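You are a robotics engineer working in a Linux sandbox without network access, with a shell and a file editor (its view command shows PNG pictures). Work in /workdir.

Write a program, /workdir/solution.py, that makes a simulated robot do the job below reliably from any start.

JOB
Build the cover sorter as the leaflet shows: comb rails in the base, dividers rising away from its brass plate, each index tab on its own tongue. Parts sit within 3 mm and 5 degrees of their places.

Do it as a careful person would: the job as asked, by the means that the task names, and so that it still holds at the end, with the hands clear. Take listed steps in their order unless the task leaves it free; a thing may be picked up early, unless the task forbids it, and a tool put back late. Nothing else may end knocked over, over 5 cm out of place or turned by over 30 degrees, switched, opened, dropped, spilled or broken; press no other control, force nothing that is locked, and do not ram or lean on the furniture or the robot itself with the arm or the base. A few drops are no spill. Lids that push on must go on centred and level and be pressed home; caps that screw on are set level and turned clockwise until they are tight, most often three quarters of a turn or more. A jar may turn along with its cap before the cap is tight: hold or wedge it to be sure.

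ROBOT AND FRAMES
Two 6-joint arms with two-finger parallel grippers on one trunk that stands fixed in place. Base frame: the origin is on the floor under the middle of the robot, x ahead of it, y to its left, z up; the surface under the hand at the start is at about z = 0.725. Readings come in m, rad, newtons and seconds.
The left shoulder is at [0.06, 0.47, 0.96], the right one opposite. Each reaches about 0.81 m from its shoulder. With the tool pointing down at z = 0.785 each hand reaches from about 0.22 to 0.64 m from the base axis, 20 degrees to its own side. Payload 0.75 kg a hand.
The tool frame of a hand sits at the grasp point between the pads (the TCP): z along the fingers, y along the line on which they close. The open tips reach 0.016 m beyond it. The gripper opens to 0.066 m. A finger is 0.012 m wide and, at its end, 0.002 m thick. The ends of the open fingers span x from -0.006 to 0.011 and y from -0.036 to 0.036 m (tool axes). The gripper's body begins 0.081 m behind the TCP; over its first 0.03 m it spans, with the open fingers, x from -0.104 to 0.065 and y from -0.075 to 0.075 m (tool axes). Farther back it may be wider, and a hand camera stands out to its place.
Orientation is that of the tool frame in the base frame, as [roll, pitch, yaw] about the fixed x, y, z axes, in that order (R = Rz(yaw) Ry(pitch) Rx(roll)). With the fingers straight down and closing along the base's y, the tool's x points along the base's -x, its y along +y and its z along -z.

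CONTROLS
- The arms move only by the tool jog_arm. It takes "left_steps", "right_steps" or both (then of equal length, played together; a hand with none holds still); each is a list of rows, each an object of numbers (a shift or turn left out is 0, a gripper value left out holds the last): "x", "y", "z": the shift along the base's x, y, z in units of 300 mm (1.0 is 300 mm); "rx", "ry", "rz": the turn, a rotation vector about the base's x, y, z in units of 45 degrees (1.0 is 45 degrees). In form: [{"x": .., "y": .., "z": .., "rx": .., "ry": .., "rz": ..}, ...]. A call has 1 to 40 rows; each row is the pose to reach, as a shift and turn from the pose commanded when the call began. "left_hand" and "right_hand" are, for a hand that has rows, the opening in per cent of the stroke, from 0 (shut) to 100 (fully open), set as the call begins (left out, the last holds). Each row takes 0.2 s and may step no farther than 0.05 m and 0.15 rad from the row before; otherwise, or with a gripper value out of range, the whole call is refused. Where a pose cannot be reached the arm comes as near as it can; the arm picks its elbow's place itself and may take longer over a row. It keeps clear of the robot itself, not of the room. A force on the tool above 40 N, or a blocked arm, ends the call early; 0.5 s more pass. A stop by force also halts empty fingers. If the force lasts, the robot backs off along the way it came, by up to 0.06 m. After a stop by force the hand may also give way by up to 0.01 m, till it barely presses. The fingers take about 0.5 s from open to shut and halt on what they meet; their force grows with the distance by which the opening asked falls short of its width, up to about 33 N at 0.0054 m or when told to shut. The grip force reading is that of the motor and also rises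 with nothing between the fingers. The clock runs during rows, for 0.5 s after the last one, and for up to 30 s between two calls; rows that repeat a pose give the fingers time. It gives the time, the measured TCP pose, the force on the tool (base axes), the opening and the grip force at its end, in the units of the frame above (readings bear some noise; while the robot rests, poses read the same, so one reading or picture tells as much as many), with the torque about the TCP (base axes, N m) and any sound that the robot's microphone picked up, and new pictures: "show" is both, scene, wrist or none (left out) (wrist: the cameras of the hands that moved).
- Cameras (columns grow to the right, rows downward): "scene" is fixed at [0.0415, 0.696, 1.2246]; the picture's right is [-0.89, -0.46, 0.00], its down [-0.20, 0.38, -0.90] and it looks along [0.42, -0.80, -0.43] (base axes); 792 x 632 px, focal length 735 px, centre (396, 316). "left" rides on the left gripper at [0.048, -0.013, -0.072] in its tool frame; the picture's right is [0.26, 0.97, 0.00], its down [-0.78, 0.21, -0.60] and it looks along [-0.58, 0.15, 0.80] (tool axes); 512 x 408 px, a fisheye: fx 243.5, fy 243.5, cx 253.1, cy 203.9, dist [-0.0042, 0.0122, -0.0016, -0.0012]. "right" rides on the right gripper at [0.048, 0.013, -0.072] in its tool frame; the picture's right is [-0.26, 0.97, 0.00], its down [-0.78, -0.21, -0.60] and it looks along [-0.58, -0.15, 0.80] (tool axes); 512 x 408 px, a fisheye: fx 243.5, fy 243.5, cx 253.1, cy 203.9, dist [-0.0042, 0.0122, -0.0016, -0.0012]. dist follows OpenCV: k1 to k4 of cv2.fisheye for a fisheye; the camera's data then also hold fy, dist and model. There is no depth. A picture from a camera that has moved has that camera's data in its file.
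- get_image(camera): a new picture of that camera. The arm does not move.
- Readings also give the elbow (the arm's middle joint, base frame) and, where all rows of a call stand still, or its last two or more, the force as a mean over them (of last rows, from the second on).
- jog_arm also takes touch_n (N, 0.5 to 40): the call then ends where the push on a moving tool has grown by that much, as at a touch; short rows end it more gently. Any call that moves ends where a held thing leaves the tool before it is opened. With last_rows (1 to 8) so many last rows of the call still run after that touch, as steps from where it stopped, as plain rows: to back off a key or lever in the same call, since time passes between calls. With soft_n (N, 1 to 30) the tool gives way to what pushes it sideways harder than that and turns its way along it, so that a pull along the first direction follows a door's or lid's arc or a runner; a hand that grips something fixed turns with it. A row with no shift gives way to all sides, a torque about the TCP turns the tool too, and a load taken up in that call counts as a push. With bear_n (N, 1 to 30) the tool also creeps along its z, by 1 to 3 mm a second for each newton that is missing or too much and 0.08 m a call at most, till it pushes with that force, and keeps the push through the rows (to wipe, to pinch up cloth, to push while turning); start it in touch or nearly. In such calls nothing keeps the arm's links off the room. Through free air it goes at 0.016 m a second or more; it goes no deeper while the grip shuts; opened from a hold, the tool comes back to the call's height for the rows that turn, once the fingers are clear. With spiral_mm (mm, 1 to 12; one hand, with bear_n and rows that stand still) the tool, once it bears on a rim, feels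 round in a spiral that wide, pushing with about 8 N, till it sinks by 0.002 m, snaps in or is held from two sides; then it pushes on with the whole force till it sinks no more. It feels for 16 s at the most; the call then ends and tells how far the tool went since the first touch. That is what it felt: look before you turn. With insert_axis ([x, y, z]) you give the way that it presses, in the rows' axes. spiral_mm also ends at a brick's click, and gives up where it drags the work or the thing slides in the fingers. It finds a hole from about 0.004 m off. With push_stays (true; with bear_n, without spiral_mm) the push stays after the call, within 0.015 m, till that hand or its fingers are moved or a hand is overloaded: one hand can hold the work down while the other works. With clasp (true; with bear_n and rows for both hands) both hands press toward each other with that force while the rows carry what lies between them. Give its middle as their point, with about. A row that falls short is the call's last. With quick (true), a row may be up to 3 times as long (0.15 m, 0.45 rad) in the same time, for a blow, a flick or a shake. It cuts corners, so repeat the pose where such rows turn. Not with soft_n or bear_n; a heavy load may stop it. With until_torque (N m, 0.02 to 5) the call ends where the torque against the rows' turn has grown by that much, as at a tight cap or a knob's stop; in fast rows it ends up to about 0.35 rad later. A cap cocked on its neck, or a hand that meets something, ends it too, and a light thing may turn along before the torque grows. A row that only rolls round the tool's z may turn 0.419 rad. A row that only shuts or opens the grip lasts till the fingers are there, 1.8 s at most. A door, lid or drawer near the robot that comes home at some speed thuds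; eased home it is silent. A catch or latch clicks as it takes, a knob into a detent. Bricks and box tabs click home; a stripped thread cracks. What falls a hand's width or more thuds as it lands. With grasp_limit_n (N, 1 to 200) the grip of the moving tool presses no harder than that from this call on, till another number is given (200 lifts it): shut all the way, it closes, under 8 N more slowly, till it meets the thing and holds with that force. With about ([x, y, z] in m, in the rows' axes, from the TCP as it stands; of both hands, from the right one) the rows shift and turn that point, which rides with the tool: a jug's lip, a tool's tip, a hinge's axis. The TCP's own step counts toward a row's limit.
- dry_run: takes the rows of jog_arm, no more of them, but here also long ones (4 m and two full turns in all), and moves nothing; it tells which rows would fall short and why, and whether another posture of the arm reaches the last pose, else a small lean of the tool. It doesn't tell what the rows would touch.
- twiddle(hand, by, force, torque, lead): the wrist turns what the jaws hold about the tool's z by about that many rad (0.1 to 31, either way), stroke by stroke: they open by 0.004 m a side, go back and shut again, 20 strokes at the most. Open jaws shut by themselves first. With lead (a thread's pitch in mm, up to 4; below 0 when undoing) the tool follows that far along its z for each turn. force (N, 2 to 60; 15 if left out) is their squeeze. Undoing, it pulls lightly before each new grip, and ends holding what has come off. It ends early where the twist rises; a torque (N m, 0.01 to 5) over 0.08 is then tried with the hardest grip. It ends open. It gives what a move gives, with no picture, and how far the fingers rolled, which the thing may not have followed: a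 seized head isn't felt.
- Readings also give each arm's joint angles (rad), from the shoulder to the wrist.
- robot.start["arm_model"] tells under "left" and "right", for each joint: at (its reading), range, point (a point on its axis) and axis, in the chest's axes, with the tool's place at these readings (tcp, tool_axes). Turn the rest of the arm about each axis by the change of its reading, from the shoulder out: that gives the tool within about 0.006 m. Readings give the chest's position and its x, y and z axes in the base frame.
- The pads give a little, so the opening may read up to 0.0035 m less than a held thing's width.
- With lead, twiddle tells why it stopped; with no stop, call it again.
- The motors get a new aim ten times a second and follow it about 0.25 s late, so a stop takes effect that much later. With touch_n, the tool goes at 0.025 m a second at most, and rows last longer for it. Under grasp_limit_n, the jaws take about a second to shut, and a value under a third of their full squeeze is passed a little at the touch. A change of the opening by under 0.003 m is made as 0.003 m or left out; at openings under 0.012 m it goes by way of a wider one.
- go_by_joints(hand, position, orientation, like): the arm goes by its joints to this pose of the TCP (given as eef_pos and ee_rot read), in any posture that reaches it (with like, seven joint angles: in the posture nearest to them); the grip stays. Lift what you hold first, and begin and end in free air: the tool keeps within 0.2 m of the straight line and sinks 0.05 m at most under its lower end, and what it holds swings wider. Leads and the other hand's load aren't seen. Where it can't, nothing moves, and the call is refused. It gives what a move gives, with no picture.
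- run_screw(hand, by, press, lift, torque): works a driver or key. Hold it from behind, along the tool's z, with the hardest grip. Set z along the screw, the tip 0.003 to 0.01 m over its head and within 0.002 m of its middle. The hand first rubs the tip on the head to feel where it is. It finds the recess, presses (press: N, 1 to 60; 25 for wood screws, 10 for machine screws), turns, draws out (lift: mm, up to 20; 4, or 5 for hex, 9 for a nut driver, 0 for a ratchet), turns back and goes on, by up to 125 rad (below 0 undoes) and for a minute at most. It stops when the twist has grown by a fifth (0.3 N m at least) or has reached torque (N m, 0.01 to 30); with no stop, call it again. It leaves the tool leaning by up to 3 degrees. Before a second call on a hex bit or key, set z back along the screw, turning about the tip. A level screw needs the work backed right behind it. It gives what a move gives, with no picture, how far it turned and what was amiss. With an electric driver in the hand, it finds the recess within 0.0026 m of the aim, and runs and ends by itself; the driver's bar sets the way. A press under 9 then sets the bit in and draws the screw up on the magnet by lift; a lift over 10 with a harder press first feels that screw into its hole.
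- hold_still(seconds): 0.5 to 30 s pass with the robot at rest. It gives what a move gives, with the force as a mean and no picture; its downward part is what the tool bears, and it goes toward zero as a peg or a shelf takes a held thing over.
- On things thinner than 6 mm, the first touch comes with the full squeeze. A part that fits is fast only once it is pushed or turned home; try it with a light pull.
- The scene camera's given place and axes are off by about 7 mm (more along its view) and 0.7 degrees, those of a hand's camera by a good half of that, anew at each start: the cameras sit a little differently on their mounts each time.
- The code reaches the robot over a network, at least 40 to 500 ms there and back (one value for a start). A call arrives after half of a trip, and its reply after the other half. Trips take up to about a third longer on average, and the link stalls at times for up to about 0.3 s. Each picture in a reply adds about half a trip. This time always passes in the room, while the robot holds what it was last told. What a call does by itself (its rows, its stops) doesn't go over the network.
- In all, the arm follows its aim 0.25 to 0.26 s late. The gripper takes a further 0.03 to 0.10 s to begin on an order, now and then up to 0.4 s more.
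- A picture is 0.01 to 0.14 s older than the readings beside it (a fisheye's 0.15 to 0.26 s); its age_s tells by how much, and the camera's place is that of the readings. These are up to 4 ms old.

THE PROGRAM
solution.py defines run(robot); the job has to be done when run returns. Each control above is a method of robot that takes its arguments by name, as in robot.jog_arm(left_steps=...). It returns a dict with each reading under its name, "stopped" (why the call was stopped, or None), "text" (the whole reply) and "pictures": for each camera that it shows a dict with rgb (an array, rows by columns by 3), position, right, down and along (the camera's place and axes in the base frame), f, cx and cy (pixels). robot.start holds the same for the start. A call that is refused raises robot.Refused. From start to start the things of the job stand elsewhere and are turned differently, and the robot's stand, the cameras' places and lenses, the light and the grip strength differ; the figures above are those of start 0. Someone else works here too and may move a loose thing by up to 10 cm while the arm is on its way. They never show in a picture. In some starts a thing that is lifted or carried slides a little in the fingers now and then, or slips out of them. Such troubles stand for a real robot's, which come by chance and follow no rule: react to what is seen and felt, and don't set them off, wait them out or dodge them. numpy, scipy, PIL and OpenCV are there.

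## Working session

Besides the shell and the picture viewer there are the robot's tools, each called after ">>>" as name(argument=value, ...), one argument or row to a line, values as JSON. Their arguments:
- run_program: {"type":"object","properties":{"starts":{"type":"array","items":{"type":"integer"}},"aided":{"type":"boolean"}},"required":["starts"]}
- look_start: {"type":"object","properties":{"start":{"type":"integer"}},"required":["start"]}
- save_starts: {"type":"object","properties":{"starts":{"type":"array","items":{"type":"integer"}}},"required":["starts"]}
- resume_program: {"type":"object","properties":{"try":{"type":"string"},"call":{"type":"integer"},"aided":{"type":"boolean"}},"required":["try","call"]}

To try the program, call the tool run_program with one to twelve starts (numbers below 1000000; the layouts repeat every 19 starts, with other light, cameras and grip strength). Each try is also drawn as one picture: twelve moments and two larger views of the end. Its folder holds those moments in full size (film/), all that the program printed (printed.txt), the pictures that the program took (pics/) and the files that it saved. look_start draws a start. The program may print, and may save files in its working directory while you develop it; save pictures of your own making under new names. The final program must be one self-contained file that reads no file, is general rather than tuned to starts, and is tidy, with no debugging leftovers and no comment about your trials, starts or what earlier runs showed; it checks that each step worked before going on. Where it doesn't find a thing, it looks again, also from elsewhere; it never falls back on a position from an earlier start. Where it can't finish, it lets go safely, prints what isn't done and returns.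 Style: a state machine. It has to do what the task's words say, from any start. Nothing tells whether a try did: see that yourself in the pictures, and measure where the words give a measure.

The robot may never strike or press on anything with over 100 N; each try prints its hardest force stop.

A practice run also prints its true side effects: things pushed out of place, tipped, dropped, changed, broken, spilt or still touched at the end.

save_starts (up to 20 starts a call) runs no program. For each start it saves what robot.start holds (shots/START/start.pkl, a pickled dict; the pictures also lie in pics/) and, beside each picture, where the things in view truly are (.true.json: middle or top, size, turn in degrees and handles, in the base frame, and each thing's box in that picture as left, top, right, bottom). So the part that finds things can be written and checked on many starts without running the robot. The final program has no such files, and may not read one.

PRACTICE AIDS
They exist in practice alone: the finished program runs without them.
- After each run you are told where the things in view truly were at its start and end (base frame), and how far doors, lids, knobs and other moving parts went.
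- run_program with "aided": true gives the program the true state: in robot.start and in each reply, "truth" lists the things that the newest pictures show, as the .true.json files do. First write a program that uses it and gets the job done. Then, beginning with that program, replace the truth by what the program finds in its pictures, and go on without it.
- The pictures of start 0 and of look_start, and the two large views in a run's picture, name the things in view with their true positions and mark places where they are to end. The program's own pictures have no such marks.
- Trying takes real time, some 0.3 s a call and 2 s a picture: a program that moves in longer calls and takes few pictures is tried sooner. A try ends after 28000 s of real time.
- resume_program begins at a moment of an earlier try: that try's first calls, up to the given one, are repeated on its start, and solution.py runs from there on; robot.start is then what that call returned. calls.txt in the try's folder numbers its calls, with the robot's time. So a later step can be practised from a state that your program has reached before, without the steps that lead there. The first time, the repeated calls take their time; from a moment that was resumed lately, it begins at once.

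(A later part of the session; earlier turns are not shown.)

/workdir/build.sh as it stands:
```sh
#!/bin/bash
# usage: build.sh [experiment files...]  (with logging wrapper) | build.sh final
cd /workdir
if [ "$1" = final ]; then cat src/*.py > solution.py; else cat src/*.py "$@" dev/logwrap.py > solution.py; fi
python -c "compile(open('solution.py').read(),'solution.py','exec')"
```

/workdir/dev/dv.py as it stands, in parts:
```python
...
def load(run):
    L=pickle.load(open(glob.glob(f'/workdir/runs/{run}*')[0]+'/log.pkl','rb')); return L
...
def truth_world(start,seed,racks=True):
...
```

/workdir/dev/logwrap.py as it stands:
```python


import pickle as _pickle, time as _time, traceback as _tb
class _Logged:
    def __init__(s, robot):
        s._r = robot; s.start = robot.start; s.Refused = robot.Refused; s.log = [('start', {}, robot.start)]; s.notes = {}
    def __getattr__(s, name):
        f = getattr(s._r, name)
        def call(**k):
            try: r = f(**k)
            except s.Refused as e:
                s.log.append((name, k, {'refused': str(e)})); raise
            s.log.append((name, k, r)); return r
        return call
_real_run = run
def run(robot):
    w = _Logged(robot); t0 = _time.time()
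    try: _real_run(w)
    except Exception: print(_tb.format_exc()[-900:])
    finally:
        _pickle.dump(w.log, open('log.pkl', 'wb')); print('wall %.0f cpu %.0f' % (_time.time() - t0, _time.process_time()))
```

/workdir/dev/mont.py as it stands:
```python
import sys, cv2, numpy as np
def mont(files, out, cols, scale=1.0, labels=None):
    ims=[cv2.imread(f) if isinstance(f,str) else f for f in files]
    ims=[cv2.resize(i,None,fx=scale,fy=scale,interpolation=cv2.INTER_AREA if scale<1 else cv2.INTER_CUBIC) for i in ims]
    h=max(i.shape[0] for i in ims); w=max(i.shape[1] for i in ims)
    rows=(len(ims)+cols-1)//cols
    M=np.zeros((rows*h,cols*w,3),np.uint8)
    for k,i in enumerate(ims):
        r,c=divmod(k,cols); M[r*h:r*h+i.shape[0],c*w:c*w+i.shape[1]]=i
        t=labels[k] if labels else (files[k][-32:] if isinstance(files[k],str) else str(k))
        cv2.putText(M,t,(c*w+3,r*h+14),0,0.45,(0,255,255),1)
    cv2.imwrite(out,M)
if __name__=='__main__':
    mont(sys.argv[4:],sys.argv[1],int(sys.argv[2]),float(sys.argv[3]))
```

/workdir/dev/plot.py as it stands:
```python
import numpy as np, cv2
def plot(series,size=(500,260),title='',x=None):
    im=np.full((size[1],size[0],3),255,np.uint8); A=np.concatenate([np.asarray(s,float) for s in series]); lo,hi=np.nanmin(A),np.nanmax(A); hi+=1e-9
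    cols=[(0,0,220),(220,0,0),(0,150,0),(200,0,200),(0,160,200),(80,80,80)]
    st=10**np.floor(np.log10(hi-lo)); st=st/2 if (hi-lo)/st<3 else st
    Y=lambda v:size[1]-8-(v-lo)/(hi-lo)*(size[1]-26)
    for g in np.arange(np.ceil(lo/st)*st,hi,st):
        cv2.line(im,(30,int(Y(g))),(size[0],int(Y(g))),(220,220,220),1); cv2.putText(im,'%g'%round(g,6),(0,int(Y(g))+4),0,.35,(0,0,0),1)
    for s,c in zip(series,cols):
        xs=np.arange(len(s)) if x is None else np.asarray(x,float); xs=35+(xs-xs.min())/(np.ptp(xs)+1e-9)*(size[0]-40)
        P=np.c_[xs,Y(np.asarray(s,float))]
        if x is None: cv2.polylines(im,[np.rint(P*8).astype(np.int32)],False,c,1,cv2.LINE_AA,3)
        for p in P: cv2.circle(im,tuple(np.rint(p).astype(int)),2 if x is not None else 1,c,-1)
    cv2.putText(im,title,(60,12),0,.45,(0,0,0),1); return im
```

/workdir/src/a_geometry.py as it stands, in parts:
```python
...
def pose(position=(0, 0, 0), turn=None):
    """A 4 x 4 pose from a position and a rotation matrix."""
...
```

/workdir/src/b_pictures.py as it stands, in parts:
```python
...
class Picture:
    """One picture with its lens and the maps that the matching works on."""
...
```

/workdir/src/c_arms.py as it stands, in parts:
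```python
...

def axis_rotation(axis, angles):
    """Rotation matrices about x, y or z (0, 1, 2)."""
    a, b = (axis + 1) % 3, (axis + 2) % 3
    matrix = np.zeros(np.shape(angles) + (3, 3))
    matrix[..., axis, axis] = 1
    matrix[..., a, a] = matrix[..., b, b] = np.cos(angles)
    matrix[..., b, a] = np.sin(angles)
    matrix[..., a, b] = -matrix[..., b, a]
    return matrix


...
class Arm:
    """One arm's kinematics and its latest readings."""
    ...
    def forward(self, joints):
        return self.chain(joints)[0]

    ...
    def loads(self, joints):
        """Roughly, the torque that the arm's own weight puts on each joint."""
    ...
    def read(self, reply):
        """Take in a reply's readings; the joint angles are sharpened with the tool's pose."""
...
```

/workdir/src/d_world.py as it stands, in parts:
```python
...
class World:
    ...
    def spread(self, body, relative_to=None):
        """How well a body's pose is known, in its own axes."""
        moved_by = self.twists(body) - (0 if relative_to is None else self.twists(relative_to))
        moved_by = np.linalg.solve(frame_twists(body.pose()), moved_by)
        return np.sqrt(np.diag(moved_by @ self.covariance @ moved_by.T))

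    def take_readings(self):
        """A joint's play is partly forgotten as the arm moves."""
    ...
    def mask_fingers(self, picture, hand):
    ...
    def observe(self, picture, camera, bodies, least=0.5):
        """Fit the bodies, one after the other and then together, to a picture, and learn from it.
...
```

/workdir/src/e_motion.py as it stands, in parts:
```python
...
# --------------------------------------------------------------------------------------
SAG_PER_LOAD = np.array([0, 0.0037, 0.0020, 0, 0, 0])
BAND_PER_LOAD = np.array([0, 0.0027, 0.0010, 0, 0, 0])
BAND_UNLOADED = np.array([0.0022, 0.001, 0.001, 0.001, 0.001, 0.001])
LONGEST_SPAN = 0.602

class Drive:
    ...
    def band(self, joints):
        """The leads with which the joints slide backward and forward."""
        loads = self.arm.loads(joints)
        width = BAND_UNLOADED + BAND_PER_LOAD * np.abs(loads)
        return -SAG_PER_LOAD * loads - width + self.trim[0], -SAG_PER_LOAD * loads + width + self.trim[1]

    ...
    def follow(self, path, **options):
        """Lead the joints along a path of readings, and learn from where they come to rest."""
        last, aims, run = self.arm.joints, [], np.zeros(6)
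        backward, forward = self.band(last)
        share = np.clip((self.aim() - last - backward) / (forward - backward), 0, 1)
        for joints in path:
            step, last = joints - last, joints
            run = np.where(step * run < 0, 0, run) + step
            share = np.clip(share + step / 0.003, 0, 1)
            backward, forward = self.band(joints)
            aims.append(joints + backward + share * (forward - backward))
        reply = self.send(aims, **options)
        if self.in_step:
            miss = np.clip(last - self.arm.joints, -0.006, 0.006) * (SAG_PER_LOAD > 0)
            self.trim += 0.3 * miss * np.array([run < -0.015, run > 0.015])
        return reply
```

>>> run_program(
  starts=[1,3,5,7,9,10,11,13,14,16,17,18],
  aided=true,
)

```text
start 1: the program ran to its end; ended at 61 s after 17 calls; force stops 0; side effects: none; picture: runs/008_start1/film.png
truly, at the start (base frame, m): sorter base middle [0.375, -0.044, 0.735], turned -65.0 degrees; comb rail middle [0.384, 0.197, 0.759], turned 7.0 degrees; comb rail middle [0.39, 0.153, 0.759], turned 7.0 degrees; plywood divider middle [0.329, -0.314, 0.763], turned -90.0 degrees; plywood divider middle [0.291, -0.314, 0.773], turned -90.0 degrees; red index tab middle [0.366, 0.268, 0.738], turned 54.0 degrees; plywood divider middle [0.405, -0.314, 0.779], turned -90.0 degrees; orange index tab middle [0.375, 0.444, 0.738], turned 128.0 degrees; plywood divider middle [0.481, -0.314, 0.784], turned -90.0 degrees; yellow index tab middle [0.524, 0.169, 0.738], turned 28.0 degrees; plywood divider middle [0.367, -0.314, 0.79], turned -90.0 degrees; green index tab middle [0.545, 0.113, 0.738], turned -93.0 degrees; plywood divider middle [0.519, -0.314, 0.795],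 turned -90.0 degrees; blue index tab middle [0.271, 0.308, 0.738], turned 131.0 degrees; plywood divider middle [0.443, -0.314, 0.801], turned -90.0 degrees; purple index tab middle [0.294, 0.411, 0.738], turned -77.0 degrees
truly, at the end (base frame, m): sorter base middle [0.375, -0.044, 0.735], turned -65.0 degrees; comb rail middle [0.384, 0.197, 0.759], turned 7.0 degrees; comb rail middle [0.39, 0.153, 0.759], turned 7.0 degrees; plywood divider middle [0.329, -0.314, 0.763], turned -90.0 degrees; plywood divider middle [0.291, -0.314, 0.773], turned -90.0 degrees; red index tab middle [0.366, 0.268, 0.738], turned 54.0 degrees; plywood divider middle [0.405, -0.314, 0.779], turned -90.0 degrees; orange index tab middle [0.375, 0.444, 0.738], turned 128.0 degrees; plywood divider middle [0.481, -0.314, 0.784], turned -90.0 degrees; yellow index tab middle [0.524, 0.169, 0.738], turned 28.0 degrees; plywood divider middle [0.367, -0.314, 0.79], turned -90.0 degrees; green index tab middle [0.545, 0.113, 0.738], turned -93.0 degrees; plywood divider middle [0.519, -0.314, 0.795], turned -90.0 degrees; blue index tab middle [0.271, 0.308, 0.738], turned 131.0 degrees; plywood divider middle [0.443, -0.314, 0.801], turned -90.0 degrees; purple index tab middle [0.294, 0.411, 0.738], turned -77.0 degrees
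wall 109 cpu 1

start 3: the program ran to its end; ended at 59 s after 17 calls; force stops 0; side effects: none; picture: runs/008_start3/film.png
truly, at the start (base frame, m): sorter base middle [0.476, 0.064, 0.735], turned 85.0 degrees; comb rail middle [0.479, 0.298, 0.759], turned 18.0 degrees; comb rail middle [0.492, 0.256, 0.759], turned 18.0 degrees; plywood divider middle [0.366, -0.184, 0.763], turned -88.0 degrees; plywood divider middle [0.328, -0.185, 0.773], turned -88.0 degrees; red index tab middle [0.33, 0.217, 0.738], turned 78.0 degrees; plywood divider middle [0.442, -0.182, 0.779], turned -88.0 degrees; orange index tab middle [0.58, 0.496, 0.738], turned 120.0 degrees; plywood divider middle [0.518, -0.179, 0.784], turned -88.0 degrees; yellow index tab middle [0.387, 0.507, 0.738], turned -139.0 degrees; plywood divider middle [0.404, -0.183, 0.79], turned -88.0 degrees; green index tab middle [0.623, 0.284, 0.738], turned 45.0 degrees; plywood divider middle [0.556, -0.178, 0.795], turned -88.0 degrees; blue index tab middle [0.393, 0.434, 0.738], turned 40.0 degrees; plywood divider middle [0.48, -0.181, 0.801], turned -88.0 degrees; purple index tab middle [0.333, 0.286, 0.738], turned 94.0 degrees
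truly, at the end (base frame, m): sorter base middle [0.476, 0.064, 0.735], turned 85.0 degrees; comb rail middle [0.479, 0.298, 0.759], turned 18.0 degrees; comb rail middle [0.492, 0.256, 0.759], turned 18.0 degrees; plywood divider middle [0.366, -0.184, 0.763], turned -88.0 degrees; plywood divider middle [0.328, -0.185, 0.773], turned -88.0 degrees; red index tab middle [0.33, 0.217, 0.738], turned 78.0 degrees; plywood divider middle [0.442, -0.182, 0.779], turned -88.0 degrees; orange index tab middle [0.58, 0.496, 0.738], turned 120.0 degrees; plywood divider middle [0.518, -0.179, 0.784], turned -88.0 degrees; yellow index tab middle [0.387, 0.507, 0.738], turned -139.0 degrees; plywood divider middle [0.404, -0.183, 0.79], turned -88.0 degrees; green index tab middle [0.623, 0.284, 0.738], turned 45.0 degrees; plywood divider middle [0.556, -0.178, 0.795], turned -88.0 degrees; blue index tab middle [0.393, 0.434, 0.738], turned 40.0 degrees; plywood divider middle [0.48, -0.181, 0.801], turned -88.0 degrees; purple index tab middle [0.333, 0.286, 0.738], turned 94.0 degrees
wall 106 cpu 1

start 5: the program ran to its end; ended at 56 s after 17 calls; force stops 0; side effects: none; picture: runs/008_start5/film.png
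truly, at the start (base frame, m): sorter base middle [0.527, -0.008, 0.735], turned -76.0 degrees; comb rail middle [0.421, 0.226, 0.759], turned -12.0 degrees; comb rail middle [0.412, 0.183, 0.759], turned -12.0 degrees; plywood divider middle [0.411, -0.264, 0.763], turned -93.0 degrees; plywood divider middle [0.373, -0.262, 0.773], turned -93.0 degrees; red index tab middle [0.362, 0.111, 0.738], turned 71.0 degrees; plywood divider middle [0.487, -0.268, 0.779], turned -93.0 degrees; orange index tab middle [0.346, 0.304, 0.738], turned -27.0 degrees; plywood divider middle [0.563, -0.272, 0.784], turned -93.0 degrees; yellow index tab middle [0.564, 0.285, 0.738], turned 108.0 degrees; plywood divider middle [0.449, -0.266, 0.79], turned -93.0 degrees; green index tab middle [0.625, 0.254, 0.738], turned 117.0 degrees; plywood divider middle [0.601, -0.274, 0.795], turned -93.0 degrees; blue index tab middle [0.487, 0.374, 0.738], turned 113.0 degrees; plywood divider middle [0.525, -0.27, 0.801], turned -93.0 degrees; purple index tab middle [0.598, 0.161, 0.738], turned 62.0 degrees
truly, at the end (base frame, m): sorter base middle [0.527, -0.008, 0.735], turned -76.0 degrees; comb rail middle [0.421, 0.226, 0.759], turned -12.0 degrees; comb rail middle [0.412, 0.183, 0.759], turned -12.0 degrees; plywood divider middle [0.411, -0.264, 0.763], turned -93.0 degrees; plywood divider middle [0.373, -0.262, 0.773], turned -93.0 degrees; red index tab middle [0.362, 0.111, 0.738], turned 71.0 degrees; plywood divider middle [0.487, -0.268, 0.779], turned -93.0 degrees; orange index tab middle [0.346, 0.304, 0.738], turned -27.0 degrees; plywood divider middle [0.563, -0.272, 0.784], turned -93.0 degrees; yellow index tab middle [0.564, 0.285, 0.738], turned 108.0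 degrees; plywood divider middle [0.449, -0.266, 0.79], turned -93.0 degrees; green index tab middle [0.625, 0.254, 0.738], turned 117.0 degrees; plywood divider middle [0.601, -0.274, 0.795], turned -93.0 degrees; blue index tab middle [0.487, 0.374, 0.738], turned 113.0 degrees; plywood divider middle [0.525, -0.27, 0.801], turned -93.0 degrees; purple index tab middle [0.598, 0.161, 0.738], turned 62.0 degrees
wall 102 cpu 1

start 7: the program ran to its end; ended at 62 s after 17 calls; force stops 0; side effects: none; picture: runs/008_start7/film.png
truly, at the start (base frame, m): sorter base middle [0.481, -0.005, 0.735], turned -84.0 degrees; comb rail middle [0.426, 0.233, 0.759], turned 10.0 degrees; comb rail middle [0.434, 0.19, 0.759], turned 10.0 degrees; plywood divider middle [0.396, -0.266, 0.763], turned -110.0 degrees; plywood divider middle [0.36, -0.254, 0.773], turned -110.0 degrees; red index tab middle [0.51, 0.432, 0.738], turned -8.0 degrees; plywood divider middle [0.467, -0.292, 0.779], turned -110.0 degrees; orange index tab middle [0.573, 0.273, 0.738], turned 177.0 degrees; plywood divider middle [0.539, -0.318, 0.784], turned -110.0 degrees; yellow index tab middle [0.639, 0.34, 0.738], turned -134.0 degrees; plywood divider middle [0.431, -0.279, 0.79], turned -110.0 degrees; green index tab middle [0.275, 0.028, 0.738], turned -55.0 degrees; plywood divider middle [0.574, -0.331, 0.795], turned -110.0 degrees; blue index tab middle [0.378, 0.301, 0.738], turned -82.0 degrees; plywood divider middle [0.503, -0.305, 0.801], turned -110.0 degrees; purple index tab middle [0.289, 0.352, 0.738], turned 18.0 degrees
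truly, at the end (base frame, m): sorter base middle [0.481, -0.005, 0.735], turned -84.0 degrees; comb rail middle [0.426, 0.233, 0.759], turned 10.0 degrees; comb rail middle [0.434, 0.19, 0.759], turned 10.0 degrees; plywood divider middle [0.396, -0.266, 0.763], turned -110.0 degrees; plywood divider middle [0.36, -0.254, 0.773], turned -110.0 degrees; red index tab middle [0.51, 0.432, 0.738], turned -8.0 degrees; plywood divider middle [0.467, -0.292, 0.779], turned -110.0 degrees; orange index tab middle [0.573, 0.273, 0.738], turned 177.0 degrees; plywood divider middle [0.539, -0.318, 0.784], turned -110.0 degrees; yellow index tab middle [0.639, 0.34, 0.738], turned -134.0 degrees; plywood divider middle [0.431, -0.279, 0.79], turned -110.0 degrees; green index tab middle [0.275, 0.028, 0.738], turned -55.0 degrees; plywood divider middle [0.574, -0.331, 0.795], turned -110.0 degrees; blue index tab middle [0.378, 0.301, 0.738], turned -82.0 degrees; plywood divider middle [0.503, -0.305, 0.801], turned -110.0 degrees; purple index tab middle [0.289, 0.352, 0.738], turned 18.0 degrees
wall 115 cpu 1

start 9: the program ran to its end; ended at 61 s after 17 calls; force stops 0; side effects: none; picture: runs/008_start9/film.png
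truly, at the start (base frame, m): sorter base middle [0.483, 0.033, 0.735], turned -103.0 degrees; comb rail middle [0.41, 0.286, 0.759], turned -5.0 degrees; comb rail middle [0.406, 0.242, 0.759], turned -5.0 degrees; plywood divider middle [0.321, -0.232, 0.763], turned -87.0 degrees; plywood divider middle [0.283, -0.233, 0.773], turned -87.0 degrees; red index tab middle [0.472, 0.452, 0.738], turned -164.0 degrees; plywood divider middle [0.397, -0.228, 0.779], turned -87.0 degrees; orange index tab middle [0.517, 0.372, 0.738], turned 148.0 degrees; plywood divider middle [0.473, -0.225, 0.784], turned -87.0 degrees; yellow index tab middle [0.308, 0.066, 0.738], turned -124.0 degrees; plywood divider middle [0.359, -0.23, 0.79], turned -87.0 degrees; green index tab middle [0.724, 0.429, 0.738], turned 29.0 degrees; plywood divider middle [0.511, -0.223, 0.795], turned -87.0 degrees; blue index tab middle [0.566, 0.222, 0.738], turned 35.0 degrees; plywood divider middle [0.435, -0.226, 0.801], turned -87.0 degrees; purple index tab middle [0.539, 0.291, 0.738], turned -91.0 degrees
truly, at the end (base frame, m): sorter base middle [0.483, 0.033, 0.735], turned -103.0 degrees; comb rail middle [0.41, 0.286, 0.759], turned -5.0 degrees; comb rail middle [0.406, 0.242, 0.759], turned -5.0 degrees; plywood divider middle [0.321, -0.232, 0.763], turned -87.0 degrees; plywood divider middle [0.283, -0.233, 0.773], turned -87.0 degrees; red index tab middle [0.472, 0.452, 0.738], turned -164.0 degrees; plywood divider middle [0.397, -0.228, 0.779], turned -87.0 degrees; orange index tab middle [0.517, 0.372, 0.738], turned 148.0 degrees; plywood divider middle [0.473, -0.225, 0.784], turned -87.0 degrees; yellow index tab middle [0.308, 0.066, 0.738], turned -124.0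 degrees; plywood divider middle [0.359, -0.23, 0.79], turned -87.0 degrees; green index tab middle [0.724, 0.429, 0.738], turned 29.0 degrees; plywood divider middle [0.511, -0.223, 0.795], turned -87.0 degrees; blue index tab middle [0.566, 0.222, 0.738], turned 35.0 degrees; plywood divider middle [0.435, -0.226, 0.801], turned -87.0 degrees; purple index tab middle [0.539, 0.291, 0.738], turned -91.0 degrees
wall 105 cpu 1

start 10: the program ran to its end; ended at 54 s after 17 calls; force stops 0; side effects: none; picture: runs/008_start10/film.png
truly, at the start (base frame, m): sorter base middle [0.422, -0.071, 0.735], turned -3.0 degrees; comb rail middle [0.401, 0.133, 0.759], turned 8.0 degrees; comb rail middle [0.407, 0.089, 0.759], turned 8.0 degrees; plywood divider middle [0.33, -0.326, 0.763], turned -91.0 degrees; plywood divider middle [0.292, -0.325, 0.773], turned -91.0 degrees; red index tab middle [0.635, 0.171, 0.738], turned -128.0 degrees; plywood divider middle [0.406, -0.327, 0.779], turned -91.0 degrees; orange index tab middle [0.277, 0.183, 0.738], turned 73.0 degrees; plywood divider middle [0.482, -0.329, 0.784], turned -91.0 degrees; yellow index tab middle [0.461, 0.308, 0.738], turned -87.0 degrees; plywood divider middle [0.368, -0.327, 0.79], turned -91.0 degrees; green index tab middle [0.581, 0.159, 0.738], turned -168.0 degrees; plywood divider middle [0.52, -0.33, 0.795], turned -91.0 degrees; blue index tab middle [0.436, 0.197, 0.738], turned 73.0 degrees; plywood divider middle [0.444, -0.328, 0.801], turned -91.0 degrees; purple index tab middle [0.495, 0.246, 0.738], turned -49.0 degrees
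truly, at the end (base frame, m): sorter base middle [0.422, -0.071, 0.735], turned -3.0 degrees; comb rail middle [0.401, 0.133, 0.759], turned 8.0 degrees; comb rail middle [0.407, 0.089, 0.759], turned 8.0 degrees; plywood divider middle [0.33, -0.326, 0.763], turned -91.0 degrees; plywood divider middle [0.292, -0.325, 0.773], turned -91.0 degrees; red index tab middle [0.635, 0.171, 0.738], turned -128.0 degrees; plywood divider middle [0.406, -0.327, 0.779], turned -91.0 degrees; orange index tab middle [0.277, 0.183, 0.738], turned 73.0 degrees; plywood divider middle [0.482, -0.329, 0.784], turned -91.0 degrees; yellow index tab middle [0.461, 0.308, 0.738], turned -87.0 degrees; plywood divider middle [0.368, -0.327, 0.79], turned -91.0 degrees; green index tab middle [0.581, 0.159, 0.738], turned -168.0 degrees; plywood divider middle [0.52, -0.33, 0.795], turned -91.0 degrees; blue index tab middle [0.436, 0.197, 0.738], turned 73.0 degrees; plywood divider middle [0.444, -0.328, 0.801], turned -91.0 degrees; purple index tab middle [0.495, 0.246, 0.738], turned -49.0 degrees
wall 80 cpu 1

start 11: the program ran to its end; ended at 55 s after 17 calls; force stops 0; side effects: none; picture: runs/008_start11/film.png
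truly, at the start (base frame, m): sorter base middle [0.505, -0.04, 0.735], turned 170.0 degrees; comb rail middle [0.433, 0.185, 0.759], turned -18.0 degrees; comb rail middle [0.42, 0.143, 0.759], turned -18.0 degrees; plywood divider middle [0.383, -0.29, 0.763], turned -95.0 degrees; plywood divider middle [0.345, -0.286, 0.773], turned -95.0 degrees; red index tab middle [0.492, 0.341, 0.738], turned 66.0 degrees; plywood divider middle [0.459, -0.296, 0.779], turned -95.0 degrees; orange index tab middle [0.579, 0.17, 0.738], turned 170.0 degrees; plywood divider middle [0.535, -0.302, 0.784], turned -95.0 degrees; yellow index tab middle [0.54, 0.269, 0.738], turned -79.0 degrees; plywood divider middle [0.421, -0.293, 0.79], turned -95.0 degrees; green index tab middle [0.451, 0.405, 0.738], turned -104.0 degrees; plywood divider middle [0.573, -0.305, 0.795], turned -95.0 degrees; blue index tab middle [0.346, 0.319, 0.738], turned 11.0 degrees; plywood divider middle [0.497, -0.299, 0.801], turned -95.0 degrees; purple index tab middle [0.379, 0.279, 0.738], turned 37.0 degrees
truly, at the end (base frame, m): sorter base middle [0.505, -0.04, 0.735], turned 170.0 degrees; comb rail middle [0.433, 0.185, 0.759], turned -18.0 degrees; comb rail middle [0.42, 0.143, 0.759], turned -18.0 degrees; plywood divider middle [0.383, -0.29, 0.763], turned -95.0 degrees; plywood divider middle [0.345, -0.286, 0.773], turned -95.0 degrees; red index tab middle [0.492, 0.341, 0.738], turned 66.0 degrees; plywood divider middle [0.459, -0.296, 0.779], turned -95.0 degrees; orange index tab middle [0.579, 0.17, 0.738], turned 170.0 degrees; plywood divider middle [0.535, -0.302, 0.784], turned -95.0 degrees; yellow index tab middle [0.54, 0.269, 0.738], turned -79.0 degrees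; plywood divider middle [0.421, -0.293, 0.79], turned -95.0 degrees; green index tab middle [0.451, 0.405, 0.738], turned -104.0 degrees; plywood divider middle [0.573, -0.305, 0.795], turned -95.0 degrees; blue index tab middle [0.346, 0.319, 0.738], turned 11.0 degrees; plywood divider middle [0.497, -0.299, 0.801], turned -95.0 degrees; purple index tab middle [0.379, 0.279, 0.738], turned 37.0 degrees
wall 80 cpu 1

start 13: the program ran to its end; ended at 59 s after 17 calls; force stops 0; side effects: none; picture: runs/008_start13/film.png
truly, at the start (base frame, m): sorter base middle [0.458, -0.057, 0.735], turned -88.0 degrees; comb rail middle [0.444, 0.197, 0.759], turned 13.0 degrees; comb rail middle [0.454, 0.154, 0.759], turned 13.0 degrees; plywood divider middle [0.339, -0.344, 0.763], turned -81.0 degrees; plywood divider middle [0.302, -0.349, 0.773], turned -81.0 degrees; red index tab middle [0.602, 0.114, 0.738], turned -101.0 degrees; plywood divider middle [0.414, -0.332, 0.779], turned -81.0 degrees; orange index tab middle [0.601, 0.205, 0.738], turned 43.0 degrees; plywood divider middle [0.489, -0.32, 0.784], turned -81.0 degrees; yellow index tab middle [0.488, 0.374, 0.738], turned 59.0 degrees; plywood divider middle [0.377, -0.338, 0.79], turned -81.0 degrees; green index tab middle [0.494, 0.313, 0.738], turned -8.0 degrees; plywood divider middle [0.527, -0.315, 0.795], turned -81.0 degrees; blue index tab middle [0.546, 0.364, 0.738], turned 81.0 degrees; plywood divider middle [0.452, -0.326, 0.801], turned -81.0 degrees; purple index tab middle [0.291, -0.035, 0.738], turned -114.0 degrees
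truly, at the end (base frame, m): sorter base middle [0.458, -0.057, 0.735], turned -88.0 degrees; comb rail middle [0.444, 0.197, 0.759], turned 13.0 degrees; comb rail middle [0.454, 0.154, 0.759], turned 13.0 degrees; plywood divider middle [0.339, -0.344, 0.763], turned -81.0 degrees; plywood divider middle [0.302, -0.349, 0.773], turned -81.0 degrees; red index tab middle [0.602, 0.114, 0.738], turned -101.0 degrees; plywood divider middle [0.414, -0.332, 0.779], turned -81.0 degrees; orange index tab middle [0.601, 0.205, 0.738], turned 43.0 degrees; plywood divider middle [0.489, -0.32, 0.784], turned -81.0 degrees; yellow index tab middle [0.488, 0.374, 0.738], turned 59.0 degrees; plywood divider middle [0.377, -0.338, 0.79], turned -81.0 degrees; green index tab middle [0.494, 0.313, 0.738], turned -8.0 degrees; plywood divider middle [0.527, -0.315, 0.795], turned -81.0 degrees; blue index tab middle [0.546, 0.364, 0.738], turned 81.0 degrees; plywood divider middle [0.452, -0.326, 0.801], turned -81.0 degrees; purple index tab middle [0.291, -0.035, 0.738], turned -114.0 degrees
wall 85 cpu 1

start 14: the program ran to its end; ended at 62 s after 17 calls; force stops 0; side effects: none; picture: runs/008_start14/film.png
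truly, at the start (base frame, m): sorter base middle [0.381, -0.093, 0.735], turned -86.0 degrees; comb rail middle [0.39, 0.122, 0.759], turned -7.0 degrees; comb rail middle [0.385, 0.078, 0.759], turned -7.0 degrees; plywood divider middle [0.319, -0.349, 0.763], turned -92.0 degrees; plywood divider middle [0.281, -0.348, 0.773], turned -92.0 degrees; red index tab middle [0.327, 0.22, 0.738], turned -94.0 degrees; plywood divider middle [0.395, -0.351, 0.779], turned -92.0 degrees; orange index tab middle [0.578, 0.282, 0.738], turned 115.0 degrees; plywood divider middle [0.471, -0.353, 0.784], turned -92.0 degrees; yellow index tab middle [0.363, 0.231, 0.738], turned 104.0 degrees; plywood divider middle [0.357, -0.35, 0.79], turned -92.0 degrees; green index tab middle [0.482, 0.308, 0.738], turned -166.0 degrees; plywood divider middle [0.509, -0.354, 0.795], turned -92.0 degrees; blue index tab middle [0.468, 0.183, 0.738], turned 94.0 degrees; plywood divider middle [0.433, -0.352, 0.801], turned -92.0 degrees; purple index tab middle [0.4, 0.317, 0.738], turned 116.0 degrees
truly, at the end (base frame, m): sorter base middle [0.381, -0.093, 0.735], turned -86.0 degrees; comb rail middle [0.39, 0.122, 0.759], turned -7.0 degrees; comb rail middle [0.385, 0.078, 0.759], turned -7.0 degrees; plywood divider middle [0.319, -0.349, 0.763], turned -92.0 degrees; plywood divider middle [0.281, -0.348, 0.773], turned -92.0 degrees; red index tab middle [0.327, 0.22, 0.738], turned -94.0 degrees; plywood divider middle [0.395, -0.351, 0.779], turned -92.0 degrees; orange index tab middle [0.578, 0.282, 0.738], turned 115.0 degrees; plywood divider middle [0.471, -0.353, 0.784], turned -92.0 degrees; yellow index tab middle [0.363, 0.231, 0.738], turned 104.0 degrees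; plywood divider middle [0.357, -0.35, 0.79], turned -92.0 degrees; green index tab middle [0.482, 0.308, 0.738], turned -166.0 degrees; plywood divider middle [0.509, -0.354, 0.795], turned -92.0 degrees; blue index tab middle [0.468, 0.183, 0.738], turned 94.0 degrees; plywood divider middle [0.433, -0.352, 0.801], turned -92.0 degrees; purple index tab middle [0.4, 0.317, 0.738], turned 116.0 degrees
wall 93 cpu 1

start 16: the program ran to its end; ended at 61 s after 17 calls; force stops 0; side effects: none; picture: runs/008_start16/film.png
truly, at the start (base frame, m): sorter base middle [0.374, -0.041, 0.735], turned -174.0 degrees; comb rail middle [0.41, 0.234, 0.759], turned 25.0 degrees; comb rail middle [0.429, 0.195, 0.759], turned 25.0 degrees; plywood divider middle [0.394, -0.29, 0.763], turned -108.0 degrees; plywood divider middle [0.358, -0.278, 0.773], turned -108.0 degrees; red index tab middle [0.438, 0.333, 0.738], turned 49.0 degrees; plywood divider middle [0.466, -0.313, 0.779], turned -108.0 degrees; orange index tab middle [0.378, 0.409, 0.738], turned 65.0 degrees; plywood divider middle [0.539, -0.336, 0.784], turned -108.0 degrees; yellow index tab middle [0.536, -0.087, 0.738], turned 30.0 degrees; plywood divider middle [0.43, -0.301, 0.79], turned -108.0 degrees; green index tab middle [0.61, 0.24, 0.738], turned -126.0 degrees; plywood divider middle [0.575, -0.348, 0.795], turned -108.0 degrees; blue index tab middle [0.641, 0.429, 0.738], turned -160.0 degrees; plywood divider middle [0.503, -0.325, 0.801], turned -108.0 degrees; purple index tab middle [0.309, 0.136, 0.738], turned -86.0 degrees
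truly, at the end (base frame, m): sorter base middle [0.374, -0.041, 0.735], turned -174.0 degrees; comb rail middle [0.41, 0.234, 0.759], turned 25.0 degrees; comb rail middle [0.429, 0.195, 0.759], turned 25.0 degrees; plywood divider middle [0.394, -0.29, 0.763], turned -108.0 degrees; plywood divider middle [0.358, -0.278, 0.773], turned -108.0 degrees; red index tab middle [0.438, 0.333, 0.738], turned 49.0 degrees; plywood divider middle [0.466, -0.313, 0.779], turned -108.0 degrees; orange index tab middle [0.378, 0.409, 0.738], turned 65.0 degrees; plywood divider middle [0.539, -0.336, 0.784], turned -108.0 degrees; yellow index tab middle [0.536, -0.087, 0.738], turned 30.0 degrees; plywood divider middle [0.43, -0.301, 0.79], turned -108.0 degrees; green index tab middle [0.61, 0.24, 0.738], turned -126.0 degrees; plywood divider middle [0.575, -0.348, 0.795], turned -108.0 degrees; blue index tab middle [0.641, 0.429, 0.738], turned -160.0 degrees; plywood divider middle [0.503, -0.325, 0.801], turned -108.0 degrees; purple index tab middle [0.309, 0.136, 0.738], turned -86.0 degrees
wall 116 cpu 1

start 17: the program ran to its end; ended at 57 s after 17 calls; force stops 0; side effects: none; picture: runs/008_start17/film.png
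truly, at the start (base frame, m): sorter base middle [0.5, -0.06, 0.735], turned -2.0 degrees; comb rail middle [0.429, 0.186, 0.759], turned -8.0 degrees; comb rail middle [0.423, 0.142, 0.759], turned -8.0 degrees; plywood divider middle [0.34, -0.333, 0.763], turned -81.0 degrees; plywood divider middle [0.302, -0.339, 0.773], turned -81.0 degrees; red index tab middle [0.359, 0.019, 0.738], turned -51.0 degrees; plywood divider middle [0.415, -0.321, 0.779], turned -81.0 degrees; orange index tab middle [0.567, 0.104, 0.738], turned -26.0 degrees; plywood divider middle [0.49, -0.309, 0.784], turned -81.0 degrees; yellow index tab middle [0.421, 0.307, 0.738], turned 82.0 degrees; plywood divider middle [0.377, -0.327, 0.79], turned -81.0 degrees; green index tab middle [0.611, 0.278, 0.738], turned -27.0 degrees; plywood divider middle [0.527, -0.302, 0.795], turned -81.0 degrees; blue index tab middle [0.267, 0.225, 0.738], turned -76.0 degrees; plywood divider middle [0.452, -0.315, 0.801], turned -81.0 degrees; purple index tab middle [0.487, 0.282, 0.738], turned 137.0 degrees
truly, at the end (base frame, m): sorter base middle [0.5, -0.06, 0.735], turned -2.0 degrees; comb rail middle [0.429, 0.186, 0.759], turned -8.0 degrees; comb rail middle [0.423, 0.142, 0.759], turned -8.0 degrees; plywood divider middle [0.34, -0.333, 0.763], turned -81.0 degrees; plywood divider middle [0.302, -0.339, 0.773], turned -81.0 degrees; red index tab middle [0.359, 0.019, 0.738], turned -51.0 degrees; plywood divider middle [0.415, -0.321, 0.779], turned -81.0 degrees; orange index tab middle [0.567, 0.104, 0.738], turned -26.0 degrees; plywood divider middle [0.49, -0.309, 0.784], turned -81.0 degrees; yellow index tab middle [0.421, 0.307, 0.738], turned 82.0 degrees;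 plywood divider middle [0.377, -0.327, 0.79], turned -81.0 degrees; green index tab middle [0.611, 0.278, 0.738], turned -27.0 degrees; plywood divider middle [0.527, -0.302, 0.795], turned -81.0 degrees; blue index tab middle [0.267, 0.225, 0.738], turned -76.0 degrees; plywood divider middle [0.452, -0.315, 0.801], turned -81.0 degrees; purple index tab middle [0.487, 0.282, 0.738], turned 137.0 degrees
wall 102 cpu 1

start 18: the program ran to its end; ended at 58 s after 17 calls; force stops 0; side effects: none; picture: runs/008_start18/film.png
truly, at the start (base frame, m): sorter base middle [0.466, -0.052, 0.735], turned -89.0 degrees; comb rail middle [0.515, 0.184, 0.759], turned 0.0 degrees; comb rail middle [0.515, 0.14, 0.759], turned 0.0 degrees; plywood divider middle [0.38, -0.316, 0.763], turned -85.0 degrees; plywood divider middle [0.342, -0.319, 0.773], turned -85.0 degrees; red index tab middle [0.542, 0.271, 0.738], turned 34.0 degrees; plywood divider middle [0.456, -0.309, 0.779], turned -85.0 degrees; orange index tab middle [0.462, 0.255, 0.738], turned 40.0 degrees; plywood divider middle [0.531, -0.302, 0.784], turned -85.0 degrees; yellow index tab middle [0.713, 0.274, 0.738], turned 120.0 degrees; plywood divider middle [0.418, -0.312, 0.79], turned -85.0 degrees; green index tab middle [0.672, 0.198, 0.738], turned 83.0 degrees; plywood divider middle [0.569, -0.298, 0.795], turned -85.0 degrees; blue index tab middle [0.44, 0.392, 0.738], turned 4.0 degrees; plywood divider middle [0.493, -0.305, 0.801], turned -85.0 degrees; purple index tab middle [0.353, 0.119, 0.738], turned 105.0 degrees
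truly, at the end (base frame, m): sorter base middle [0.466, -0.052, 0.735], turned -89.0 degrees; comb rail middle [0.515, 0.184, 0.759], turned 0.0 degrees; comb rail middle [0.515, 0.14, 0.759], turned 0.0 degrees; plywood divider middle [0.38, -0.316, 0.763], turned -85.0 degrees; plywood divider middle [0.342, -0.319, 0.773], turned -85.0 degrees; red index tab middle [0.542, 0.271, 0.738], turned 34.0 degrees; plywood divider middle [0.456, -0.309, 0.779], turned -85.0 degrees; orange index tab middle [0.462, 0.255, 0.738], turned 40.0 degrees; plywood divider middle [0.531, -0.302, 0.784], turned -85.0 degrees; yellow index tab middle [0.713, 0.274, 0.738], turned 120.0 degrees; plywood divider middle [0.418, -0.312, 0.79], turned -85.0 degrees; green index tab middle [0.672, 0.198, 0.738], turned 83.0 degrees; plywood divider middle [0.569, -0.298, 0.795], turned -85.0 degrees; blue index tab middle [0.44, 0.392, 0.738], turned 4.0 degrees; plywood divider middle [0.493, -0.305, 0.801], turned -85.0 degrees; purple index tab middle [0.353, 0.119, 0.738], turned 105.0 degrees
wall 100 cpu 1
```

```bash
cd /workdir; ls runs; df -h /workdir | tail -1; du -sh runs
```

```text
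002_start1
003_start0
004_start0
005_start0
006_start0
007_start0
007_start5
008_start1
008_start10
008_start11
008_start13
008_start14
008_start16
008_start17
008_start18
008_start3
008_start5
008_start7
008_start9
/dev/vda        252G  1.8G   80G   3% /
372M	runs
```

```bash
cd /workdir; cat > dev/a14.py <<'E'
exec(open('/workdir/dev/dv.py').read())
from plot import plot
R=[]
for d in sorted(glob.glob('runs/008_*')):
    a=Arm('left',pickle.load(open('shots/0/start.pkl','rb'))); E=[]
    for h,q0,q,aim,got,ok in pickle.load(open(d+'/rec.pkl','rb')):
        R.append(np.r_[q-q0,aim-got,a.loads(got),got-q]); E.append(a.forward(got)[:3,3]-a.forward(q)[:3,3])
    print(d,np.std(E,0)*1e3,np.abs(E).max(0)*1e3)
R=np.array(R); ims=[]
for j in range(6):
    m=abs(R[:,j])>.015; up=R[m,j]>0; x=R[m,12+j] if j in(1,) else R[m,j]
    ims.append(plot([np.where(up,R[m,6+j],np.nan)[...]*1e3 if 0 else R[m,6+j]*1e3],(600,330),f'lead j{j}',x=x))
    for s in(0,1):
        k=m&((R[:,j]>0)==s); A=np.c_[np.ones(k.sum()),R[k,12+j]]; c=np.linalg.lstsq(A,R[k,6+j],rcond=None)[0] if j in (1,4) else np.r_[R[k,6+j].mean(),0]
        print(j,s,k.sum(),c*1e3,'res',np.std(R[k,6+j]-A@c)*1e3)
cv2.imwrite('dev/m2.png',np.vstack([np.hstack(ims[:3]),np.hstack(ims[3:])]))
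L=load('008_start13'); ims=[p['rgb'][...,::-1].copy() for n,k,r in L[1:] for p in (r.get('pictures') or {}).values()]
mont(ims[:12],'dev/m1.png',4,.95)
E
python dev/a14.py
```

```text
runs/008_start1 [0.6076 0.9352 1.178 ] [1.1611 2.1975 3.2919]
runs/008_start10 [1.5931 1.3532 1.801 ] [3.8243 2.3012 4.6004]
runs/008_start11 [0.7339 0.4905 1.2579] [1.7991 1.0363 3.5751]
runs/008_start13 [0.6152 0.9741 1.5183] [1.4244 2.9276 5.508 ]
runs/008_start14 [0.7698 0.6563 1.5175] [1.3488 1.1189 5.0119]
runs/008_start16 [0.3678 0.5254 1.3813] [0.8806 1.0947 4.6156]
runs/008_start17 [0.5645 0.5932 1.7361] [1.3248 1.021  5.0809]
runs/008_start18 [0.6228 0.6594 1.1994] [1.0798 1.7038 3.2754]
runs/008_start3 [0.8231 0.6615 1.3037] [2.2575 1.1731 3.6365]
runs/008_start5 [0.5786 0.8658 1.377 ] [1.0163 1.8676 4.519 ]
runs/008_start7 [1.4049 1.2512 1.2323] [3.1187 2.0527 3.0174]
runs/008_start9 [0.6724 0.4987 1.1662] [1.2804 1.2409 3.3643]
0 0 70 [-2.0415  0.    ] res 2.374966689415206
0 1 74 [2.3089 0.    ] res 2.4708525032828863
1 0 101 [-10.6552  -4.1214] res 2.6472638167148883
1 1 53 [ 0.5744 -0.6292] res 2.722858696611842
2 0 55 [-14.6097   0.    ] res 4.2202842936293585
2 1 88 [0.3589 0.    ] res 3.6616060716016583
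3 0 96 [-2.0521  0.    ] res 2.0791742428436617
3 1 60 [3.2903 0.    ] res 2.5576383713923496
4 0 66 [ -1.8675 -13.2841] res 3.568178651809389
4 1 79 [ 3.9455 -6.0303] res 3.0352719541585693
5 0 70 [-2.7825  0.    ] res 3.4011846154982637
5 1 86 [2.4495 0.    ] res 3.7144326963548897
```

View /workdir/dev/m1.png

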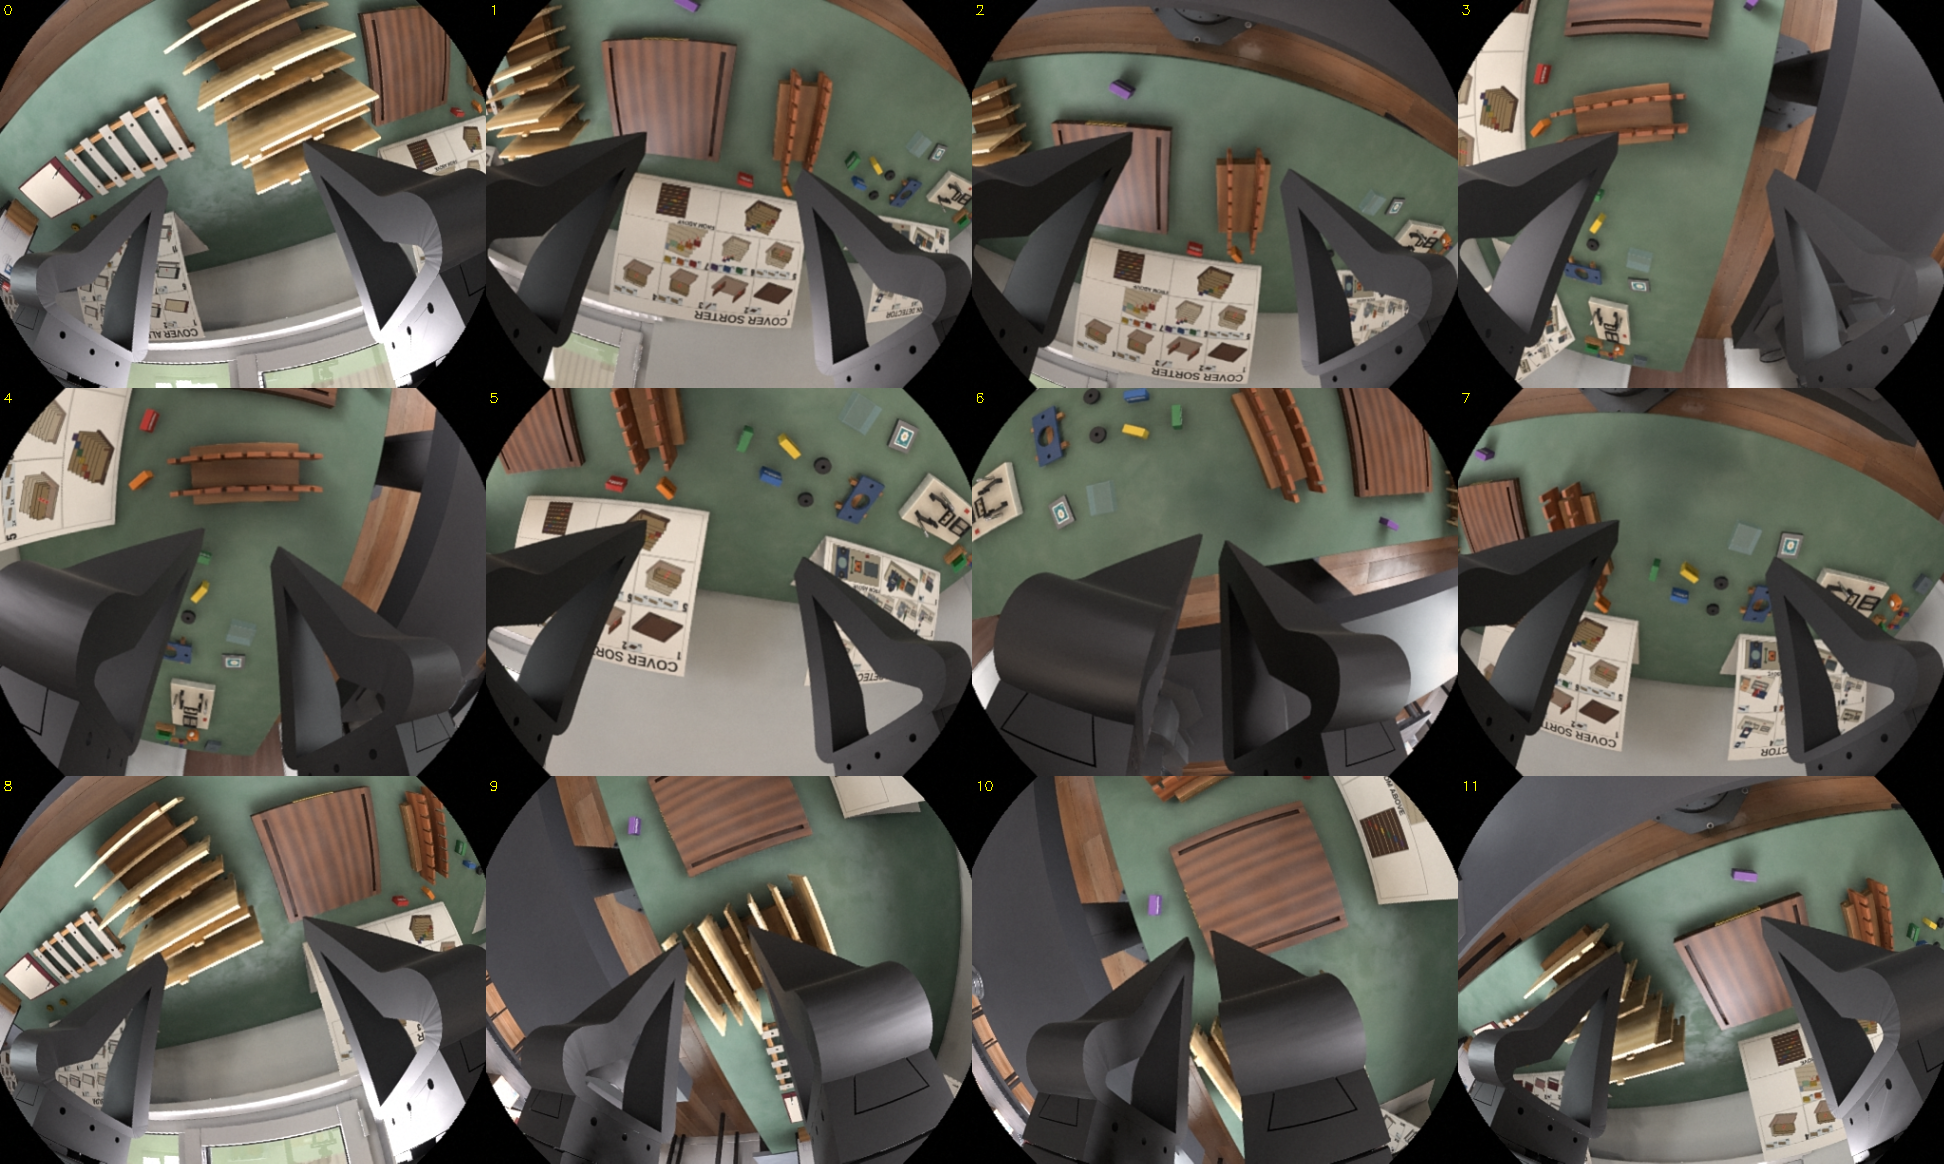

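```bash
cd /workdir; python - <<'E'
s=open('src/e_motion.py').read()
a=s.index('SAG_PER_LOAD ='); b=s.index('LONGEST_SPAN')
s=s[:a]+'''SAG_UNLOADED = np.array([0, 0.005, 0, 0, -0.001, 0])
SAG_PER_LOAD = np.array([0, 0.0024, 0.0017, 0, 0.009, 0])
BAND_UNLOADED = np.array([0.0022, 0.0056, 0.003, 0.0025, 0.003, 0.0025])
BAND_PER_LOAD = np.array([0, 0.0018, 0.001, 0, 0.003, 0])
'''+s[b:]
s=s.replace('''        width = BAND_UNLOADED + BAND_PER_LOAD * np.abs(loads)
        return -SAG_PER_LOAD * loads - width + self.trim[0], -SAG_PER_LOAD * loads + width + self.trim[1]''','''        sag, width = SAG_UNLOADED + SAG_PER_LOAD * loads, BAND_UNLOADED + BAND_PER_LOAD * np.abs(loads)
        return self.trim[0] - sag - width, self.trim[1] - sag + width''')
s=s.replace("miss = np.clip(last - self.arm.joints, -0.006, 0.006) * (SAG_PER_LOAD > 0)\n            self.trim += 0.3","miss = np.clip(last - self.arm.joints, -0.006, 0.006)\n            self.trim += 0.15")
open('src/e_motion.py','w').write(s)
s=open('src/c_arms.py').read()
s=s.replace('''

def axis_rotation''','''
# One finger, with y measured outward from its pad, as two convex pieces.
FINGER_PIECES = (
    np.array([(5.4, 0, 16), (5.4, 2, 16), (-4.5, 0, 16), (-4.5, 2, 16), (15, 6, -37), (13.5, 28, -33),
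              (-29, 7.8, -57), (-15, 28, -40)]) / 1000,
    np.array([(15, 6, -37), (13, 31, -32), (23, 6, -45), (25.5, 7, -50), (24, 7, -56), (23, 33, -44),
              (25, 33, -52), (-29, 7.8, -57), (-21, 7.8, -80), (18, 7.8, -80), (18, 36, -80), (-21, 36, -80)]) / 1000,
)


def axis_rotation''',1)
open('src/c_arms.py','w').write(s)
E
cat > dev/t2.py <<'E'
exec(open('/workdir/dev/dv.py').read())
import os
out={}
for d in sorted(glob.glob('runs/008_*')):
    seed=int(d.split('start')[1]); L=pickle.load(open(d+'/log.pkl','rb')); arms,w,B=truth_world(L[0][2],seed); keep=[]; S=[]
    for i,(n,k,r) in enumerate(L):
        for a in arms.values(): a.read(r)
        w.take_readings()
        for c,p in (r.get('pictures') or {}).items():
            if c=='scene': continue
            pic=Picture(p); H=w.hands[c]; w.mask_fingers(pic,H)
            R=w.observe(pic,H.camera,[b for n,b in B.items() if 'rack' not in n]); S+=[a for a,n in R.values() if n>=12]
            keep.append((i,c,H.camera.pose(),H.arm.opening))
    out[seed]=dict(keep=keep,mount={h:H.camera.local for h,H in w.hands.items()},B={n:b.pose() for n,b in B.items()})
    print(seed,'agree %.2f low %d/%d'%(np.median(S),sum(np.array(S)<.5),len(S)),*[(np.round(H.camera.local[:3,3]*1e3,1),np.round(w.spread(H.camera,H)[:3]*1e3,1),np.round(H.local[:6]*1e3)) for H in w.hands.values()][:1])
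pickle.dump(out,open('dev/k008.pkl','wb'))
E
time python dev/t2.py
```

```text
1 agree 0.91 low 2/130 (array([ 43.9, -11.4, -66.1]), array([0.4, 0.9, 1.2]), array([-16.,   6.,  -1.,  34., -10., -35.]))
10 agree 0.92 low 3/135 (array([ 43.9, -11.8, -71.2]), array([0.5, 1. , 1.2]), array([-20.,  11.,  -3.,  55.,   1.,  26.]))
11 agree 0.91 low 3/129 (array([ 45.3,  -9.6, -70. ]), array([0.5, 0.9, 1.3]), array([  9.,  20.,  -4.,  -4.,  25., -28.]))
13 agree 0.90 low 0/126 (array([ 47.1, -10.1, -68.1]), array([0.5, 0.9, 1.2]), array([-11., -16.,   4.,   9., -27.,  63.]))
14 agree 0.92 low 1/134 (array([ 49.9,  -9.3, -74.1]), array([0.5, 0.9, 1.2]), array([-27.,   9.,  -5.,  68.,   1., -28.]))
16 agree 0.90 low 5/124 (array([ 42.9, -10.8, -72.8]), array([0.5, 0.9, 1.2]), array([ 20.,  18.,  -2., -23.,  26., -69.]))
17 agree 0.91 low 0/141 (array([ 50.4, -11.4, -75.3]), array([0.5, 0.9, 1.3]), array([  4., -16.,   2., -15.,  -5.,  -6.]))
18 agree 0.92 low 2/126 (array([ 46.3, -12.6, -73.5]), array([0.5, 0.9, 1.2]), array([16., 32., -9.,  3., 63., -1.]))
3 agree 0.93 low 7/134 (array([ 41.6, -14.7, -69.9]), array([0.4, 0.9, 1.2]), array([  0., -26.,   5., -22., -21., -18.]))
5 agree 0.92 low 6/133 (array([ 47.9, -11.6, -72.7]), array([0.5, 0.9, 1.2]), array([-27.,  -2.,   0.,  62., -11.,  -7.]))
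7 agree 0.93 low 0/126 (array([ 51.4, -13.4, -73. ]), array([0.4, 0.9, 1.2]), array([ 20., -19.,   2., -59.,  -1., -26.]))
9 agree 0.93 low 0/127 (array([ 49.3, -14.9, -74. ]), array([0.4, 0.9, 1.3]), array([ 13.,  -8.,  -1., -32.,  10., -17.]))
real	0m35.383s
user	1m8.049s
sys	0m0.299s
```

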